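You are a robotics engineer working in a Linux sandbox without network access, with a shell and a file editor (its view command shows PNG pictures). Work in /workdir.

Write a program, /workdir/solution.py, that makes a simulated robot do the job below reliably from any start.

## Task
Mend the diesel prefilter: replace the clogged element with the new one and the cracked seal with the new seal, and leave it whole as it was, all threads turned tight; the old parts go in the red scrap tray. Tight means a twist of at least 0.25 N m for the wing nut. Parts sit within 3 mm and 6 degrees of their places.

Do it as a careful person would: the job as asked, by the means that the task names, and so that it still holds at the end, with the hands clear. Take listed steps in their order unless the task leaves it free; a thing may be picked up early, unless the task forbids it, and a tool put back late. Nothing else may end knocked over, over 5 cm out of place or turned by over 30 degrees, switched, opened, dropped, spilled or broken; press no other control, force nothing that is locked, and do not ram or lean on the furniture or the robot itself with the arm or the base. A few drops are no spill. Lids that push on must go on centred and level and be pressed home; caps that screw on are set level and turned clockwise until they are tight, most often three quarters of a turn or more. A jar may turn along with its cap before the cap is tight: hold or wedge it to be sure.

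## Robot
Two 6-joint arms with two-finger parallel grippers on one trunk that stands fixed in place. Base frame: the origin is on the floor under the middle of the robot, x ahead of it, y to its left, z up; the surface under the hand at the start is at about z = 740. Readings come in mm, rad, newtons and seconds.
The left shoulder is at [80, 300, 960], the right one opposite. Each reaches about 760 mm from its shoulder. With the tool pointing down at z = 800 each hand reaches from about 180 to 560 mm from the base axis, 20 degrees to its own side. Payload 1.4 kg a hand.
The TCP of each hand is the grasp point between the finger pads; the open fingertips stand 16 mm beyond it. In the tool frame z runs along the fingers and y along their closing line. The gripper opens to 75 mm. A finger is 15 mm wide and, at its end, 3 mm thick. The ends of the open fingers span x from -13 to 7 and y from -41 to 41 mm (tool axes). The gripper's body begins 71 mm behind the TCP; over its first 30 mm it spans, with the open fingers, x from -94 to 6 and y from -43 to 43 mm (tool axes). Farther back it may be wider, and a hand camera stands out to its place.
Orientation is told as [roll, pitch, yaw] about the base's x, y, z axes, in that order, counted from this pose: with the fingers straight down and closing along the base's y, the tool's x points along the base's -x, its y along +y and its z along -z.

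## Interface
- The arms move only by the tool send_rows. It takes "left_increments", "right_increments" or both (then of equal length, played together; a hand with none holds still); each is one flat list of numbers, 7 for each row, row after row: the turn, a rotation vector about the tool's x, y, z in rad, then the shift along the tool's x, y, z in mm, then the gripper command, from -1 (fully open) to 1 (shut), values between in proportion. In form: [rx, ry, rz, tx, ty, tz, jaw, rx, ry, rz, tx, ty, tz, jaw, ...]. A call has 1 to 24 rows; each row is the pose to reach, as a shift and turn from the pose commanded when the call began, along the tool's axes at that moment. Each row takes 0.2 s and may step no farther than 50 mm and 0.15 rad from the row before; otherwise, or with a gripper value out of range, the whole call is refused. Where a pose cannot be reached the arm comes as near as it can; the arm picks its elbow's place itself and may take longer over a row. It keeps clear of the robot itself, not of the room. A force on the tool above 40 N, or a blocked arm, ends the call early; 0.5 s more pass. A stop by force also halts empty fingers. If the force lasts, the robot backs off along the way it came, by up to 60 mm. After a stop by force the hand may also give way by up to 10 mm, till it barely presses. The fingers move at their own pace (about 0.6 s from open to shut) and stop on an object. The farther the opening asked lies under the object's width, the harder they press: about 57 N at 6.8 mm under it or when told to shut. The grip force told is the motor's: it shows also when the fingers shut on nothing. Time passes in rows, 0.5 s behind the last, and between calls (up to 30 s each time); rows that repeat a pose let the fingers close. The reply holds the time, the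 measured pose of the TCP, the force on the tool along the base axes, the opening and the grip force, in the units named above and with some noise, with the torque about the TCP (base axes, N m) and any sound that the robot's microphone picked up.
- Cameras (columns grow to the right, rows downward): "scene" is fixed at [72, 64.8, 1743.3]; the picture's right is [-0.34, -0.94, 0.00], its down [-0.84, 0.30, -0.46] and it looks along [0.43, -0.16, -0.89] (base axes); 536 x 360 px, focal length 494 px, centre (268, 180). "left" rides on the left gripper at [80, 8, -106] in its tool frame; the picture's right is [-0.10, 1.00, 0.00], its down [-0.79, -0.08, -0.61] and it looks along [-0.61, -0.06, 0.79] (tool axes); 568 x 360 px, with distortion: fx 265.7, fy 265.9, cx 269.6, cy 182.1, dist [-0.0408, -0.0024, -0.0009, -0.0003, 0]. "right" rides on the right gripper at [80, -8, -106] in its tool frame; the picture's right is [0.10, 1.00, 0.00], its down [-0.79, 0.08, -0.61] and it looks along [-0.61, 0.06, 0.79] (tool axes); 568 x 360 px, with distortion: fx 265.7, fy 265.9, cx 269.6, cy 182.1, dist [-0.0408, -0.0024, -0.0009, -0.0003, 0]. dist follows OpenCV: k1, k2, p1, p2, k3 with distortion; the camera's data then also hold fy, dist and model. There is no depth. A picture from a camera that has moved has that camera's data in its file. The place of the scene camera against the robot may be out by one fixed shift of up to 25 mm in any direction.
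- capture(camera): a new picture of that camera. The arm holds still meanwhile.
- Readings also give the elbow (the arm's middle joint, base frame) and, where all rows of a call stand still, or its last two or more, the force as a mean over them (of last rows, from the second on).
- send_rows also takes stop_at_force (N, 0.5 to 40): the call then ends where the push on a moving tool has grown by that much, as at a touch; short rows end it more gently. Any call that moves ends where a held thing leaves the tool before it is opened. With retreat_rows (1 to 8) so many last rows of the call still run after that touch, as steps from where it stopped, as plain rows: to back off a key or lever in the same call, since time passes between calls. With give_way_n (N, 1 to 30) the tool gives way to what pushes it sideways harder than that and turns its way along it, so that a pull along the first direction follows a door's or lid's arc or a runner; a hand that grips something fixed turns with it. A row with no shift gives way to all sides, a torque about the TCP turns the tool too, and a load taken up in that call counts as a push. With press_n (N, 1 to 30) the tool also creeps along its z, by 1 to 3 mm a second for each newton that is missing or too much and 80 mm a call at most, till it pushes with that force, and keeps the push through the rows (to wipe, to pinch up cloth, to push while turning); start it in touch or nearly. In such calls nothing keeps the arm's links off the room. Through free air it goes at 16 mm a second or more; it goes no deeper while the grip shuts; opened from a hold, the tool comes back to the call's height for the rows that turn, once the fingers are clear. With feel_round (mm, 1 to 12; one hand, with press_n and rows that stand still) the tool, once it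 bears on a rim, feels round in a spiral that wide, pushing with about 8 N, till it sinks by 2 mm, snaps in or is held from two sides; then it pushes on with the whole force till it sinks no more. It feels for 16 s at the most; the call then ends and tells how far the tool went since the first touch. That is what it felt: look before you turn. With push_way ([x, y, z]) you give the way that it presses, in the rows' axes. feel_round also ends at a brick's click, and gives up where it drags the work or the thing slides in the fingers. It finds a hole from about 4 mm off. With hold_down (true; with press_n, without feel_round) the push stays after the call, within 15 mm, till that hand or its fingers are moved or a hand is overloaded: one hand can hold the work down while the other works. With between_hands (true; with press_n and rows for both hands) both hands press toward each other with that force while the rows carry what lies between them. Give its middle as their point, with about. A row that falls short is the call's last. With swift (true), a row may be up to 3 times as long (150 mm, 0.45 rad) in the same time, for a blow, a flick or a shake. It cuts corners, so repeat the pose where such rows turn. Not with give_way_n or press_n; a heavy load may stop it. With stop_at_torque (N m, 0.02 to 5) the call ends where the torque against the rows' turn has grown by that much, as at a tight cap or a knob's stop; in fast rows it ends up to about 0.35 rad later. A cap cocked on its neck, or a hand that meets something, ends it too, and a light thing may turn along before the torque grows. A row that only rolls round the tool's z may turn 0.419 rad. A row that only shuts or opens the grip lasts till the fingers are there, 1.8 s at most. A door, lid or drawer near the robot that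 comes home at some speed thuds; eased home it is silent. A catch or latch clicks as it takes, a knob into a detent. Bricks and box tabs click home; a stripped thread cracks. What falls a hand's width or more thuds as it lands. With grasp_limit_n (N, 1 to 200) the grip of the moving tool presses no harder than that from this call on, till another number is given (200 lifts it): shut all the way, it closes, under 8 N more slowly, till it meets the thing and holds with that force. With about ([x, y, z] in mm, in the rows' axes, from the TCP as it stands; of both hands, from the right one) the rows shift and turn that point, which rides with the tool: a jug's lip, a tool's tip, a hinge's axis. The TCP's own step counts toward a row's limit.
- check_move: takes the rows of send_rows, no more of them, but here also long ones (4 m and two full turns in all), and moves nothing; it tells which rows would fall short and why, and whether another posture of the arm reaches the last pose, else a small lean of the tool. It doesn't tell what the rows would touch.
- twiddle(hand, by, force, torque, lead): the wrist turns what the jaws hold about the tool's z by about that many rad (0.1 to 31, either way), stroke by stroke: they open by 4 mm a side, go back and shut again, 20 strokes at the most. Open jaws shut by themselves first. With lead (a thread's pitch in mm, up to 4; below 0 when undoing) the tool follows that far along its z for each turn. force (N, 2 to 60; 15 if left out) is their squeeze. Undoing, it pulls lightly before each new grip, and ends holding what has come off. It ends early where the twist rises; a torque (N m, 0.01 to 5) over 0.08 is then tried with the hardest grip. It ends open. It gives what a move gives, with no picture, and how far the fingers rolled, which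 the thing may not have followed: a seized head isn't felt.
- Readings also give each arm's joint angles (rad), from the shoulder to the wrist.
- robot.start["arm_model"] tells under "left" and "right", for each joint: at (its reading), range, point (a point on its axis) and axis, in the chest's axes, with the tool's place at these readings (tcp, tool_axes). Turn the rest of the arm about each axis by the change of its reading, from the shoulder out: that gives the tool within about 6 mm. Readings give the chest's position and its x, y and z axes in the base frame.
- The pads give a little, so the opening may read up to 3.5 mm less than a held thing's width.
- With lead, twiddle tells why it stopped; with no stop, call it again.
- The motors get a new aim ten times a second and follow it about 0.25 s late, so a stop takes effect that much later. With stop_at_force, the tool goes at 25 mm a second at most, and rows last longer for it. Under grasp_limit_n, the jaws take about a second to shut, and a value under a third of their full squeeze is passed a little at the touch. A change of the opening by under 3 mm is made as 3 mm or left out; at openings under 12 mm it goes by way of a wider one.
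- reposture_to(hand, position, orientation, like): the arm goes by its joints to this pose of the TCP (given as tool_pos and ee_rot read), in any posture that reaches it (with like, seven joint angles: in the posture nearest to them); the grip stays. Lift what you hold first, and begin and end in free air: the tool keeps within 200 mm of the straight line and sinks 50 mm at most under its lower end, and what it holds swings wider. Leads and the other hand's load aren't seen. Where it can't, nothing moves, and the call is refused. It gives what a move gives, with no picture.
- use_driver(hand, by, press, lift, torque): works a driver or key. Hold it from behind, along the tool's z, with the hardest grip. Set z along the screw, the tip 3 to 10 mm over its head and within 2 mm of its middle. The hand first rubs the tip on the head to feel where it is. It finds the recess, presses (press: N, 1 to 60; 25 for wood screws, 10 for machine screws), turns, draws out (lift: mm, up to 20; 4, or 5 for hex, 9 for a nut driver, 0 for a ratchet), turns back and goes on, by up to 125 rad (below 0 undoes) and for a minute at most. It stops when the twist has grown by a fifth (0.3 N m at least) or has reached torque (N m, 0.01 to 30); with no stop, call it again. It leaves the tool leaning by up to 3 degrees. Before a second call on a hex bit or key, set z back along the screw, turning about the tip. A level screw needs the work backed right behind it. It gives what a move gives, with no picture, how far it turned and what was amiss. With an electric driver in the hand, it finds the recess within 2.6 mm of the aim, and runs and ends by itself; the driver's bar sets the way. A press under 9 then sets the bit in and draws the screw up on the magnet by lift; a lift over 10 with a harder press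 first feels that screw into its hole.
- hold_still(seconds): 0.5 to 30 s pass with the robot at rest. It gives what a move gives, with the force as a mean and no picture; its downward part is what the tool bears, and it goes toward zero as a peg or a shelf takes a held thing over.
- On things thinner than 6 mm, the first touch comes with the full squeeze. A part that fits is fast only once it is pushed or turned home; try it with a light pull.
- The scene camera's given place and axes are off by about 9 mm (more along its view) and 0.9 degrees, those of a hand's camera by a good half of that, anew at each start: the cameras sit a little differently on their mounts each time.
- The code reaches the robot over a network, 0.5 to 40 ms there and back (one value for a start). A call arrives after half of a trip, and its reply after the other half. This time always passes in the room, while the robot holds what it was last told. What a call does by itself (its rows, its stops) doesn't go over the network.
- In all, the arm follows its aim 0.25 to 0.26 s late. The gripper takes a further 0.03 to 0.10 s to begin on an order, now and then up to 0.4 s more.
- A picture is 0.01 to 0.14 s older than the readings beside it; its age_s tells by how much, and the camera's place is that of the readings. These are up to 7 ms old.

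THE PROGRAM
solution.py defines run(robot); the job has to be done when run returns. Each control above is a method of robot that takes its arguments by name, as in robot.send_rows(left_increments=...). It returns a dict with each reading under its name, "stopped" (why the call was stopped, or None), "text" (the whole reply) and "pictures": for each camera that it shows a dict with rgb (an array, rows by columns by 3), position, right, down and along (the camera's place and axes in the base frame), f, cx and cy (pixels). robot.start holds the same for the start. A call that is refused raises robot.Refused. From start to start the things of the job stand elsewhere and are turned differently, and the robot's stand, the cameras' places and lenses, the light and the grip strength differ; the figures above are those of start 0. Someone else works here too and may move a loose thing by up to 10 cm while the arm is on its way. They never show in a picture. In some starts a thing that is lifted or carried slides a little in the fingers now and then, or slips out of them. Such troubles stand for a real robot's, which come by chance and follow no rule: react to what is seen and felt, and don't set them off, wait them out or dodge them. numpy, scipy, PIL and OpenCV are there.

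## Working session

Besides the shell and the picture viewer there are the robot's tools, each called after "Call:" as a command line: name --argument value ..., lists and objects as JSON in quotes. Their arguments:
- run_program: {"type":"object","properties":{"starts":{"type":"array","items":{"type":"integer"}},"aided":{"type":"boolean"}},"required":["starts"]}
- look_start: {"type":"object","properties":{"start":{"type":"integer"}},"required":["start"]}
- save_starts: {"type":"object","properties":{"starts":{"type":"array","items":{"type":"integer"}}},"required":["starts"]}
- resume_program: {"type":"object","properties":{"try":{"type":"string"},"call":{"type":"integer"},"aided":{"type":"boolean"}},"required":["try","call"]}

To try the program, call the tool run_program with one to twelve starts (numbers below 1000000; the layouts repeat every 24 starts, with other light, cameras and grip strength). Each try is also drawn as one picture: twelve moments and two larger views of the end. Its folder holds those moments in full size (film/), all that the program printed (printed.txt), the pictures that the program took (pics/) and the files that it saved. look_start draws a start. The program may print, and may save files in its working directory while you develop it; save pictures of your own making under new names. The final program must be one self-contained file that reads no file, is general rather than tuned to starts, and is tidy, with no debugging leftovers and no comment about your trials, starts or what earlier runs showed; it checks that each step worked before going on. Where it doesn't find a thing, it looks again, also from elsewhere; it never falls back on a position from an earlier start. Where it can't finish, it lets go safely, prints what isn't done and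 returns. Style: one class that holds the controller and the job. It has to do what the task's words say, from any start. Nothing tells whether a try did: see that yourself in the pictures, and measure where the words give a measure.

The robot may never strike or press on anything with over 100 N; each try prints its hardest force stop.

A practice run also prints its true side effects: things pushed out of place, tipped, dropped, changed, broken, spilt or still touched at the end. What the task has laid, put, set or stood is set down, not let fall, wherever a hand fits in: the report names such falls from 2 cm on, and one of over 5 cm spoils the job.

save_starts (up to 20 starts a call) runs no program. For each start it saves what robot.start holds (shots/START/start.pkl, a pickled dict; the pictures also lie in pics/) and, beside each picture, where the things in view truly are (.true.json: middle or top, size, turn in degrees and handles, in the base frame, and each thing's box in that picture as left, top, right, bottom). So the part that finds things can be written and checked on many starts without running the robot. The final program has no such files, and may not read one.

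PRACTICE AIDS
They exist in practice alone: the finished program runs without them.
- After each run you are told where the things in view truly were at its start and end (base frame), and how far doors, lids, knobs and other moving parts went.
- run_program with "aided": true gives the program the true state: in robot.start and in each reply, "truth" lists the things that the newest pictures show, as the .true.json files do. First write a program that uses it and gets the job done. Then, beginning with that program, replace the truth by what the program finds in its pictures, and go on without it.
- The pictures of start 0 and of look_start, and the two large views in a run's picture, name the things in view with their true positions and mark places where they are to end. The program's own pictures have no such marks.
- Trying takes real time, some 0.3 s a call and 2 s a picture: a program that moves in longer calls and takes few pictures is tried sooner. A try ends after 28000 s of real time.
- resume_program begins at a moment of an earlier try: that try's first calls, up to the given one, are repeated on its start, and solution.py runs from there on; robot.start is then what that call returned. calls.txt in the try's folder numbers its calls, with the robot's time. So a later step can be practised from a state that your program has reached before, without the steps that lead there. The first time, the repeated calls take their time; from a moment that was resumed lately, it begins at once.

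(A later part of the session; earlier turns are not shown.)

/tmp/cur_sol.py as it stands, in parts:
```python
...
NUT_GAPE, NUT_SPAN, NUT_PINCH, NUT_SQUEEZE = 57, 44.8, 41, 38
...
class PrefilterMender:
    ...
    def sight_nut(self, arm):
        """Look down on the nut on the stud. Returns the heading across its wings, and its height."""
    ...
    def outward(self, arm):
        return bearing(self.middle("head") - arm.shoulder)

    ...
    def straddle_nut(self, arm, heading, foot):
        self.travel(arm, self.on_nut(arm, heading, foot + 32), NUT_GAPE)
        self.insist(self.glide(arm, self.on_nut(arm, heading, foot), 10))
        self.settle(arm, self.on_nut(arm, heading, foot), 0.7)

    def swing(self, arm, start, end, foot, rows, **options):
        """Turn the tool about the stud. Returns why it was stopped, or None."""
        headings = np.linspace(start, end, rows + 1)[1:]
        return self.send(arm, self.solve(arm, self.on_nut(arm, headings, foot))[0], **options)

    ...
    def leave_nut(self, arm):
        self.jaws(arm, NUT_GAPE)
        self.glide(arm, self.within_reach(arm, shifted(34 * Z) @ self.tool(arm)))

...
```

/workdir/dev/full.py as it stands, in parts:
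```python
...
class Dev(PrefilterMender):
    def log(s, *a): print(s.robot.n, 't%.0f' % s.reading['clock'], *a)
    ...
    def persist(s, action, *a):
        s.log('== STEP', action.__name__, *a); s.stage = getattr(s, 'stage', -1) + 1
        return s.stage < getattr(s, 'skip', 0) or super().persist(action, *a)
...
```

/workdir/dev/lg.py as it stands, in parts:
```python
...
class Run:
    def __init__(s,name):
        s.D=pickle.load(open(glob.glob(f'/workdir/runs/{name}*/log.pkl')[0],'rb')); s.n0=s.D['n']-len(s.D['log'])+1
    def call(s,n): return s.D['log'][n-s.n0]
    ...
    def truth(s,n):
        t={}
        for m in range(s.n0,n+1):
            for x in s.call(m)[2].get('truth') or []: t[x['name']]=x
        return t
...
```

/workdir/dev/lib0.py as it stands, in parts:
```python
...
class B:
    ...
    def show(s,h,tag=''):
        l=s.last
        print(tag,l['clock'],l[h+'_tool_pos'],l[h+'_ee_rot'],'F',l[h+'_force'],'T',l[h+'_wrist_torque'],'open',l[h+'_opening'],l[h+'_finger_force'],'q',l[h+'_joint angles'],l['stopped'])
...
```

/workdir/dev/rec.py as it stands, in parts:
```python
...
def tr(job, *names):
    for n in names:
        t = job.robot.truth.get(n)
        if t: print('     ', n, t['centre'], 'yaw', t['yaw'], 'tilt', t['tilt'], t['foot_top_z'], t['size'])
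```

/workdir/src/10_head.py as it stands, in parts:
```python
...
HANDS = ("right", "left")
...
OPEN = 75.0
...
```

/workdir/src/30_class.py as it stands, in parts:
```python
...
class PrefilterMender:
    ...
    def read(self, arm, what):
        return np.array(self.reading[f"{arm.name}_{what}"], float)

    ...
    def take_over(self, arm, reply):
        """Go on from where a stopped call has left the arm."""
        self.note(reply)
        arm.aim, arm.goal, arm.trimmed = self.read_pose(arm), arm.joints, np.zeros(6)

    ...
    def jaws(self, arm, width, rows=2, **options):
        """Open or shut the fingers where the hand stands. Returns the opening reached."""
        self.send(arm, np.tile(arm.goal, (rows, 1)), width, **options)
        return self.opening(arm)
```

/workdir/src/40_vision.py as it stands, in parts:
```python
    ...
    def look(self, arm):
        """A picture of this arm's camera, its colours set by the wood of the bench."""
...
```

```bash
cd /workdir && cat dev/rec.py && cat dev/r.py && cat dev/calls.py && cat src/45_find.py
```

```text
# ---- development only
import pickle, time, copy, traceback, os
np.set_printoptions(precision=2, suppress=True, linewidth=170)
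import copyreg; copyreg.pickle(Grip, lambda g: (SimpleNamespace, (), dict(vars(g))))
class Rec:
    def __init__(s, robot):
        s.r = robot; s.start = robot.start; s.Refused = robot.Refused; s.log = [('start', {}, robot.start)]; s.n = 0; s.truth = {}; s.job = None; s.states = {}
        s.take(robot.start)
    def take(s, o):
        for t in o.get('truth') or []: s.truth[t['name']] = t
    def __getattr__(s, name):
        def f(**k):
            if s.job is not None: s.states[s.n] = snapshot(s.job)
            o = getattr(s.r, name)(**k); s.n += 1; s.log.append((name, k, o)); s.take(o); return o
        return f
    def save(s):
        s.states[s.n] = snapshot(s.job)
        pickle.dump(dict(log=s.log, states=s.states, n=s.n), open('log.pkl', 'wb'))
def snapshot(job):
    d = {k: copy.copy(v) for k, v in vars(job).items() if k not in ('robot', 'reading', 'arms', 'random')}
    d['arms'] = [SimpleNamespace(**{k: copy.copy(v) if isinstance(v, (list, dict)) else v for k, v in vars(a).items()}) for a in job.arms]
    d.pop('_f', 0)
    d['reading'] = job.reading; d['random'] = copy.deepcopy(job.random)
    return d
def restore(state, robot, cls=None):
    job = object.__new__(cls or PrefilterMender); vars(job).update(copy.deepcopy(state)); job.robot = robot
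    for v in getattr(job, 'surveys', []): v.arm = job.arms[HANDS.index(v.arm.name)]
    return job
def begin(robot, run=None, call=None, cls=None):
    rec = Rec(robot)
    if run:
        D = pickle.load(open(f'/workdir/runs/{run}/log.pkl', 'rb')); job = restore(D['states'][call], rec, cls); rec.n = call
        for c in D['log'][:len(D['log']) - (D['n'] - call)]: rec.take(c[2])
    else: job = (cls or PrefilterMender)(rec)
    rec.job = job
    return job
def show(job, arm, tag=''):
    l = job.reading; h = arm.name; T = job.tool(arm); rel = T[:3, 3] - (job.things['head'][:3, 3] if 'head' in job.things else 0)
    extra = [x for x in l['text'].split('\n') if not x.startswith(('left_', 'right_', 'chest', 'left joints', 'right joints', 'clock', 'stopped', 'stops so'))]
    lag = job.goal_tool(arm)[:3, 3] - T[:3, 3]
    print(job.robot.n, tag, f"t={l['clock']}", 'rel', rel.round(1), 'lag', lag.round(1), 'hd %.0f' % np.degrees(wrap(bearing(T[:3, 1]) - np.pi / 2)), 'F', l[h + '_force'], 'Tz', l[h + '_wrist_torque'][2], 'open', l[h + '_opening'], l[h + '_finger_force'], (l['stopped'] or '')[:110], extra or '')
def tr(job, *names):
    for n in names:
        t = job.robot.truth.get(n)
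        if t: print('     ', n, t['centre'], 'yaw', t['yaw'], 'tilt', t['tilt'], t['foot_top_z'], t['size'])
RESUME=('054_start214',411)
_b=begin
def begin(*a,**k):
    j=_b(*a,**k); j.stage-=1; return j
# calls.py RUN from to [thing]
from lg import *
R=Run(sys.argv[1]); fc=R.truth(R.n0).get('filter bowl',{}).get('centre')
for n in range(int(sys.argv[2]),int(sys.argv[3])+1):
    name,k,o=R.call(n); j=R.job(n)
    if name=='capture': print(n,'capture'); continue
    h='left' if 'left_increments' in k else 'right'; a=j.arms[HANDS.index(h)]; H=j.things['head'][:3,3]; T=j.tool(a)
    p=j.job if 0 else R.job(n-1).arms[HANDS.index(h)]; r=np.reshape(k[h+'_increments'],(-1,7)); A=p.aim@frame(r[-1,:3],r[-1,3:6])
    t=[x for x in o.get('truth') or [] if len(sys.argv)>4 and x['name']==TN[sys.argv[4]]]
    print(n,h[0],len(r),*[f'{x[:7]}={v}' for x,v in k.items() if 'incr' not in x and x!='push_way'],'tcp',(T[:3,3]-H).round(1),'aim-is',(A-j.read_pose(a))[:3,3].round(1),'F',o[h+'_force'],'op',o[h+'_opening'],(o['stopped'] or '')[:50],*[f"| {np.subtract(x['centre'],[*fc[:2],740])} t{x['tilt']}" for x in t])

    # ------------------------------------------------------------ finding

    def recognise(self, view, name, pose, doubt, start=None):
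        """Fit a thing that is expected near a pose, first by its colours and then by its edges."""
        patches = SHAPES[name].looks(pose)
        if start is None:
            start = self.home_in(view, patches, pose, doubt)
        ray = np.r_[SHAPES[name].size_error * (np.linalg.inv(pose) @ self.camera(view))[:3, 3], 0, 0, 0]
        apparent = doubt + np.outer(ray, ray)
        fit = self.align(view, lambda pose: self.visible_edges(view, name, pose), pose, apparent, start)
        fit.likeness = self.likeness(view, patches, fit.pose[None])[0]
        change = gap(pose, fit.pose)
        pull = np.linalg.solve(apparent, change)
        fit.pose = pose @ step(doubt @ pull)
        fit.merit = fit.likeness / 2 + fit.share * fit.count / (fit.count + 8) - 0.004 * change @ pull
        fit.sure = fit.likeness > 0.25 and fit.share > 0.6 and fit.count > 30
        fit.likely = fit.sure or (fit.likeness > 0.5 and fit.merit > 0.66)
        return fit

    @staticmethod
    def best(fits):
        return max(fits, key=lambda fit: fit.merit, default=None)

    def unexplained(self, view, name):
        """The view without the colours of those known things that look like this one."""
        free = np.ones(view.clear.shape, np.uint8)
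        for other, pose in self.things.items():
            if other != name and SHAPES[name].colour in SHAPES[other].patches[:, 6]:
                for hull in SHAPES[other].hulls:
                    pixels = self.project(view, carry(np.linalg.inv(self.camera(view)) @ pose, hull))
                    cv2.fillConvexPoly(free, cv2.convexHull(np.round(pixels).astype(np.int32)), 0)
        return SimpleNamespace(**{**vars(view), "colours": self.colours(view) * np.pad(free, 1)})

    def ground(self, name):
        """The points on which a thing may lie: on the bench, the filter's plate or the tray."""
        stride = SHAPES[name].stride
        places = grid(np.arange(150, 800, stride), np.arange(-620, 620, stride), [BENCH])
        if "leaflet" in self.things and name != "leaflet":
            x, y, _ = carry(np.linalg.inv(self.things["leaflet"] @ LEAFLET_FACE), places).T
            places = places[(x < -10) | (np.abs(y) > 220 + x)]
        for base in {"head", "tray"} & set(self.things) if name in GRIPS else ():
            middle, half = SHAPES[base].boxes[0]
            local = carry(np.linalg.inv(self.things[base] @ middle), places)
            places[(np.abs(local) < half)[:, :2].all(1), 2] += middle[2, 3] + half[2]
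        return places

    def search(self, view, name):
        """Fits of a thing at the places on the bench where the view has its colours."""
        view = view if name == "head" else self.unexplained(view, name)
        shape, to_camera = SHAPES[name], np.linalg.inv(self.camera(view))
        unlike = np.uint8(self.colours(view)[shape.colour] < 0.2)
        away = cv2.distanceTransform(unlike, cv2.DIST_L2, 3) / view.lens["f"]
        places, fits = self.ground(name), []
        for rest in shape.rests:
            middle = carry(rest, shape.middle)[0]
            points = carry(to_camera, places + middle * Z)
            pixels = (self.project(view, points) + 1.5).astype(int)
            inside = ((pixels > 0) & (pixels < np.array(away.shape[::-1]) - 1)).all(1)
            near = away[tuple(pixels[inside].T[::-1])] * points[inside, 2] < shape.hollow
            period = shape.symmetry if abs(rest[2, 2]) > 0.99 else 2 * np.pi
            yaws = np.arange(0, period + 1e-9, shape.yaw_stride)
            poses = (shifted(places[inside][near])[:, None] @ turned(Z, yaws)
                     @ shifted(middle * (-1, -1, 0)) @ rest).reshape(-1, 4, 4)
            merit = self.likeness(view, shape.looks(rest), poses)
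            for _ in range(5):
                if not len(merit) or merit.max() < 0.15:
                    break
                pose = poses[merit.argmax()]
                merit[np.linalg.norm(poses[:, :3, 3] - pose[:3, 3], axis=1) < 5 * shape.stride] = -1
                doubt = spread((8, 8, 3 if lean(rest) < 1 else 1),
                               (0.015, 0.015, 0.2 if period else 0.001), pose)
                if not view.arm.sightings:
                    doubt = spread(8, (0.05, 0.05, 0.1))
                fits.append(self.recognise(view, name, pose, doubt))
        return [fit for fit in fits if fit.likely]

    def spot(self, views, name):
        """Search whole views for a thing, and note its place. Returns whether it was found."""
        fit = self.best([fit for view in views for fit in self.search(view, name)])
        if fit:
            self.things[name] = fit.pose
        return fit is not None

    def measure(self, view, name):
        """Measure a thing afresh, close to where it was last seen. Returns whether it is there."""
        pose, shape = self.things[name], SHAPES[name]
        yaw = 0.1 if shape.symmetry or abs(pose[2, 2]) < 0.9 else 0.001
        height = 6 if name in RINGS else 0.5 if self.fallen(name) else 2
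        fit = self.recognise(view, name, pose, spread((6, 6, height), (0.01, 0.01, yaw), pose))
        if name in GRIPS and fit.share < 0.85 and not (self.fallen(name) and fit.sure):
            askew = self.recognise(view, name, pose, spread(8, (0.25, 0.25, yaw), pose))
            fit = askew if askew.sure and askew.merit > fit.merit + 0.12 else fit
        there = fit.likely if self.fallen(name) or name in ("tray", "old seal") else fit.sure
        if there:
            self.things[name] = fit.pose
        return there

    def ring_on_spigot(self, view, name, way, tilt, rise):
        """Fit a ring that leans this way on the spigot: the more it leans, the farther aside it lies."""
        pose = shifted(self.seat(name)[:3, 3]) @ turned(Z, way) @ frame(tilt * Y, (30 * tilt ** 2 - 3 * tilt, 0, rise))
        fit = self.recognise(view, name, pose, spread((0.7 + 3 * tilt, 0.7 + 3 * tilt, 2.5),
                                                      (0.06 + tilt / 8, 0.06 + tilt / 8, 0.001)))
        core = carry(np.linalg.inv(self.things["head"]) @ fit.pose, circle(SEAL_RADIUS, 3, 24))
        fit.merit -= 0.2 * lean(fit.pose) + 0.08 * max(0, -distance(SHAPES["head"], core).min())
        return fit

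    def measure_on_stud(self, view, name):
        """Measure a part that has the stud through it. Returns whether it is there."""
        seat = self.seat(name)
        if name in RINGS:
            fit = self.best(self.ring_on_spigot(view, name, *trial) for trial in [
                *product([0], [0], [0, 5, 10]), *product(SPINS[::3], [0.25, 0.5], [8])])
            fit = self.ring_on_spigot(view, name, bearing(fit.pose[:3, 2]), lean(fit.pose),
                                      np.clip((fit.pose - seat)[2, 3], 0, 11))
        else:
            doubt = spread((0.8, 0.8, 2), (0.01, 0.01, 0.001))
            if name == "nut":
                doubt = spread((0.8, 0.8, 4), (0.015, 0.015, 0.25))
                fit = self.best(self.recognise(view, name, seat @ frame(yaw * Z, 4 * Z), doubt)
                                for yaw in SPINS[:12:2])
                seat = frame(bearing(fit.pose[:3, 0]) * Z, seat[:3, 3])
            fit = self.best(self.recognise(view, name, pose, doubt, pose)
                            for pose in seat @ shifted(np.outer(range(0, 21, 4), Z)))
        there = fit.share > 0.55 and fit.count > 12 and fit.likeness > 0.05
        if not there and name not in RINGS:
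            doubt = spread((4, 4, 5), (0.15, 0.15, 0.25))
            fit = self.best(self.recognise(view, name, seat @ frame(yaw * Z, 12 * Z), doubt)
                            for yaw in SPINS[:12:2])
            there = fit.sure
        if there:
            self.things[name] = fit.pose
        return there

    def measure_rest(self, view):
        """Find the wooden rest by its edges, and so tell whether the new seal lies on it."""
        def at_height(height):
            ray = (seal - self.camera(view))[:3, 3]
            return shifted(ray * (BENCH + height - seal[2, 3]) / ray[2]) @ seal

        seal = self.things["new seal"]
        poses = shifted(at_height(12)[:3, 3] - 12 * Z) @ turned(Z, np.arange(0, np.pi, 0.15))
        if "rest" in self.things:
            poses = np.r_[poses, shifted(grid(*[range(-18, 19, 6)] * 2, [0])) @ self.things["rest"]]
        doubt = spread((3, 3, 0.5), (0.005, 0.005, 0.08))
        fit = max((self.recognise(view, "rest", pose, doubt, pose) for pose in poses),
                  key=lambda fit: fit.count)
        if fit.share > 0.6 and fit.count > 25:
            self.things["rest"] = fit.pose
        on_rest = "rest" in self.things and np.linalg.norm(self.middle("rest") - seal[:3, 3]) < 35
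        if lean(seal) < 0.1 and abs(seal[2, 3] - BENCH - 12 * on_rest) < 7:
            self.things["new seal"] = at_height(12 * on_rest)

    def middle(self, name):
        return carry(self.things[name], SHAPES[name].middle)[0]

    def fallen(self, name):
        return bool(lean(self.things[name]) > 0.4) and name not in RINGS

    def on_stud(self, name):
        return np.hypot(*(self.middle(name) - self.things["head"][:3, 3])[:2]) < 20

    def review(self, view, but=()):
        """Check that the loose things in view still lie where they did. Returns whether all do."""
        unmoved = True
        for name in list(self.things):
            if name in ("head", "rest", *but) or self.on_stud(name):
                continue
            pose = self.things[name]
            patches = SHAPES[name].looks(pose)
            if self.in_sight(view, carry(pose, patches[:, :3]), but=[name]).mean() < 0.85:
                continue
            near = self.home_in(view, patches, pose, spread(5, 0.02))
            if self.likeness(view, patches, near[None])[0] < 0.2 and self.spot([view], name):
                unmoved &= np.linalg.norm(gap(pose, self.things[name])[:3]) < 12
        return unmoved

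    def look_at(self, point, name=None, distance=140, side=0.0):
        """A picture of a point from a free place, by the arm that has the better one."""
        turns, tilts = grid(np.arange(-4, 5) * 0.4, [-0.3, -0.05, 0.2, 0.45, 0.7]).T
        choices = []
        for arm, farther in product(self.fit_arms(), (0, 60)):
            poses = (tool_pose(point, bearing(point - arm.shoulder) + turns, tilts)
                     @ shifted(-(distance + farther) * Z))
            cost = self.strain(arm, poses[:, None], OPEN, margin=20)
            cost += (turns - side) ** 2 + 4 * (tilts - 0.2) ** 2 + farther / 60 + 1.5 * arm.at_home
            around_it = point + circle(25, 0, 8)
            for index in np.flatnonzero(np.isfinite(cost)):
                eye = (poses[index] @ arm.mount)[:3, 3]
                cost[index] += 8 * self.hidden(eye, around_it, but=[name]).mean()
            choices.append((cost.min(), arm, poses[cost.argmin()]))
        cost, arm, pose = min(choices, key=lambda choice: choice[0])
        if not np.isfinite(cost):
            raise Setback("no camera can be brought over the place")
        self.travel(arm, pose, OPEN)
        return self.look_round(arm)

    def look_round(self, arm):
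        """A picture with the hand at rest, tied to the filter's head if that is near."""
        self.jaws(arm, arm.width, 1)
        view = self.look(arm)
        if np.hypot(*(self.tool(arm) - self.things["head"])[:2, 3]) < 120:
            self.sight_head(view)
        return view

    def confirm(self, name):
        """Take a close look at a thing, from one side after another. Returns whether it is there."""
        for side in (0, 1.2, -1.2):
            view = self.look_at(self.middle(name), name, side=side)
            if self.fallen(name):
                self.spot([view], name)
            if self.on_stud(name):
                if self.measure_on_stud(view, name):
                    return True
            elif self.measure(view, name):
                if name == "new seal":
                    self.measure_rest(view)
                self.review(view, but=[name])
                return True
            else:
                self.spot([view], name)
        self.last_seen = self.middle(name)
        del self.things[name]
        return False

    def locate(self, name):
        """Find a thing: where it was last seen, else on the stud, else anywhere on the bench."""
        if name in self.things and self.confirm(name):
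            return
        if name in SEATS and np.hypot(*(self.last_seen - self.things["head"][:3, 3])[:2]) < 40 * (1 + self.setbacks):
            for side in (0, 1.2, -1.2) if name in RINGS else (0,):
                view = self.look_at(carry(self.seat(name), SHAPES[name].middle)[0], name, side=side)
                if self.measure_on_stud(view, name) or self.spot([view], name) and self.confirm(name):
                    return
        places = grid([270, 480], [-400, -140, 140, 400], [BENCH])
        places = places[np.argsort(np.linalg.norm(places - self.last_seen, axis=1))]
        for side, place in [*product([0], places), *product([1.2, -1.2], places[:3])]:
            with suppress(Setback):
                if self.spot([self.look_at(place, None, 230, side)], name) and self.confirm(name):
                    return
        raise Setback(f"the {name} is nowhere to be seen")
```

Call:
run_program --starts '[216,240]' --aided true

```text
start 216: the program ran to its end; ended at 865 s after 522 calls; force stops 0; side effects: none; picture: runs/071_start216/film.png
truly, at the start (base frame, mm): new seal middle [472.0, -271.0, 755.0], turned -96.0 degrees; new element middle [381.0, -235.0, 770.0], turned 101.0 degrees; element collar middle [500.0, -150.0, 872.0], turned -90.0 degrees; filter bowl middle [500.0, -150.0, 842.0], turned -90.0 degrees; wing nut middle [500.0, -150.0, 899.0], turned -90.0 degrees; clogged element middle [500.0, -150.0, 833.0], turned -90.0 degrees; cracked seal middle [500.0, -150.0, 793.0], turned -90.0 degrees; scrap top [500.0, 120.0, 744.0], turned -90.0 degrees; seal rest middle [472.0, -271.0, 746.0], turned -96.0 degrees; red scrap tray middle [500.0, 120.0, 755.0], turned -90.0 degrees; leaflet middle [735.0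, -116.0, 873.0], turned -79.0 degrees
truly, at the end (base frame, mm): new seal middle [501.0, -150.0, 793.0], turned -67.0 degrees; new element middle [500.0, -150.0, 833.0], turned -51.0 degrees; element collar middle [499.0, -150.0, 872.0], turned -94.0 degrees; filter bowl middle [500.0, -151.0, 842.0], turned -91.0 degrees; wing nut middle [500.0, -150.0, 900.0], turned -167.0 degrees; clogged element middle [482.0, 72.0, 774.0], turned 58.0 degrees; cracked seal middle [503.0, 142.0, 747.0], turned 157.0 degrees; scrap top [500.0, 120.0, 744.0], turned -90.0 degrees; seal rest middle [472.0, -271.0, 746.0], turned -96.0 degrees
t=865 The filter is mended.

start 240: the program ran to its end; ended at 896 s after 527 calls; force stops 0; side effects: none; picture: runs/071_start240/film.png
truly, at the start (base frame, mm): new seal middle [472.0, -271.0, 755.0], turned -96.0 degrees; new element middle [381.0, -235.0, 770.0], turned 101.0 degrees; filter bowl middle [500.0, -150.0, 842.0], turned -90.0 degrees; wing nut middle [500.0, -150.0, 899.0], turned -90.0 degrees; clogged element middle [500.0, -150.0, 833.0], turned -90.0 degrees; cracked seal middle [500.0, -150.0, 793.0], turned -90.0 degrees; scrap top [500.0, 120.0, 744.0], turned -90.0 degrees; seal rest middle [472.0, -271.0, 746.0], turned -96.0 degrees; red scrap tray middle [500.0, 120.0, 755.0], turned -90.0 degrees; leaflet middle [735.0, -116.0, 873.0], turned -79.0 degrees
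truly, at the end (base frame, mm): new seal middle [500.0, -150.0, 793.0], turned -66.0 degrees; new element middle [500.0, -150.0, 833.0], turned 70.0 degrees; element collar middle [500.0, -150.0, 872.0], turned -91.0 degrees; filter bowl middle [501.0, -150.0, 842.0], turned -92.0 degrees; wing nut middle [500.0, -150.0, 900.0], turned -174.0 degrees; clogged element middle [479.0, 68.0, 774.0], turned 58.0 degrees; cracked seal middle [499.0, 166.0, 747.0], turned -39.0 degrees; scrap top [500.0, 120.0, 744.0], turned -90.0 degrees; seal rest middle [472.0, -271.0, 746.0], turned -96.0 degrees
t=896 Setback: the new element or something near it has moved | The filter is mended.
```

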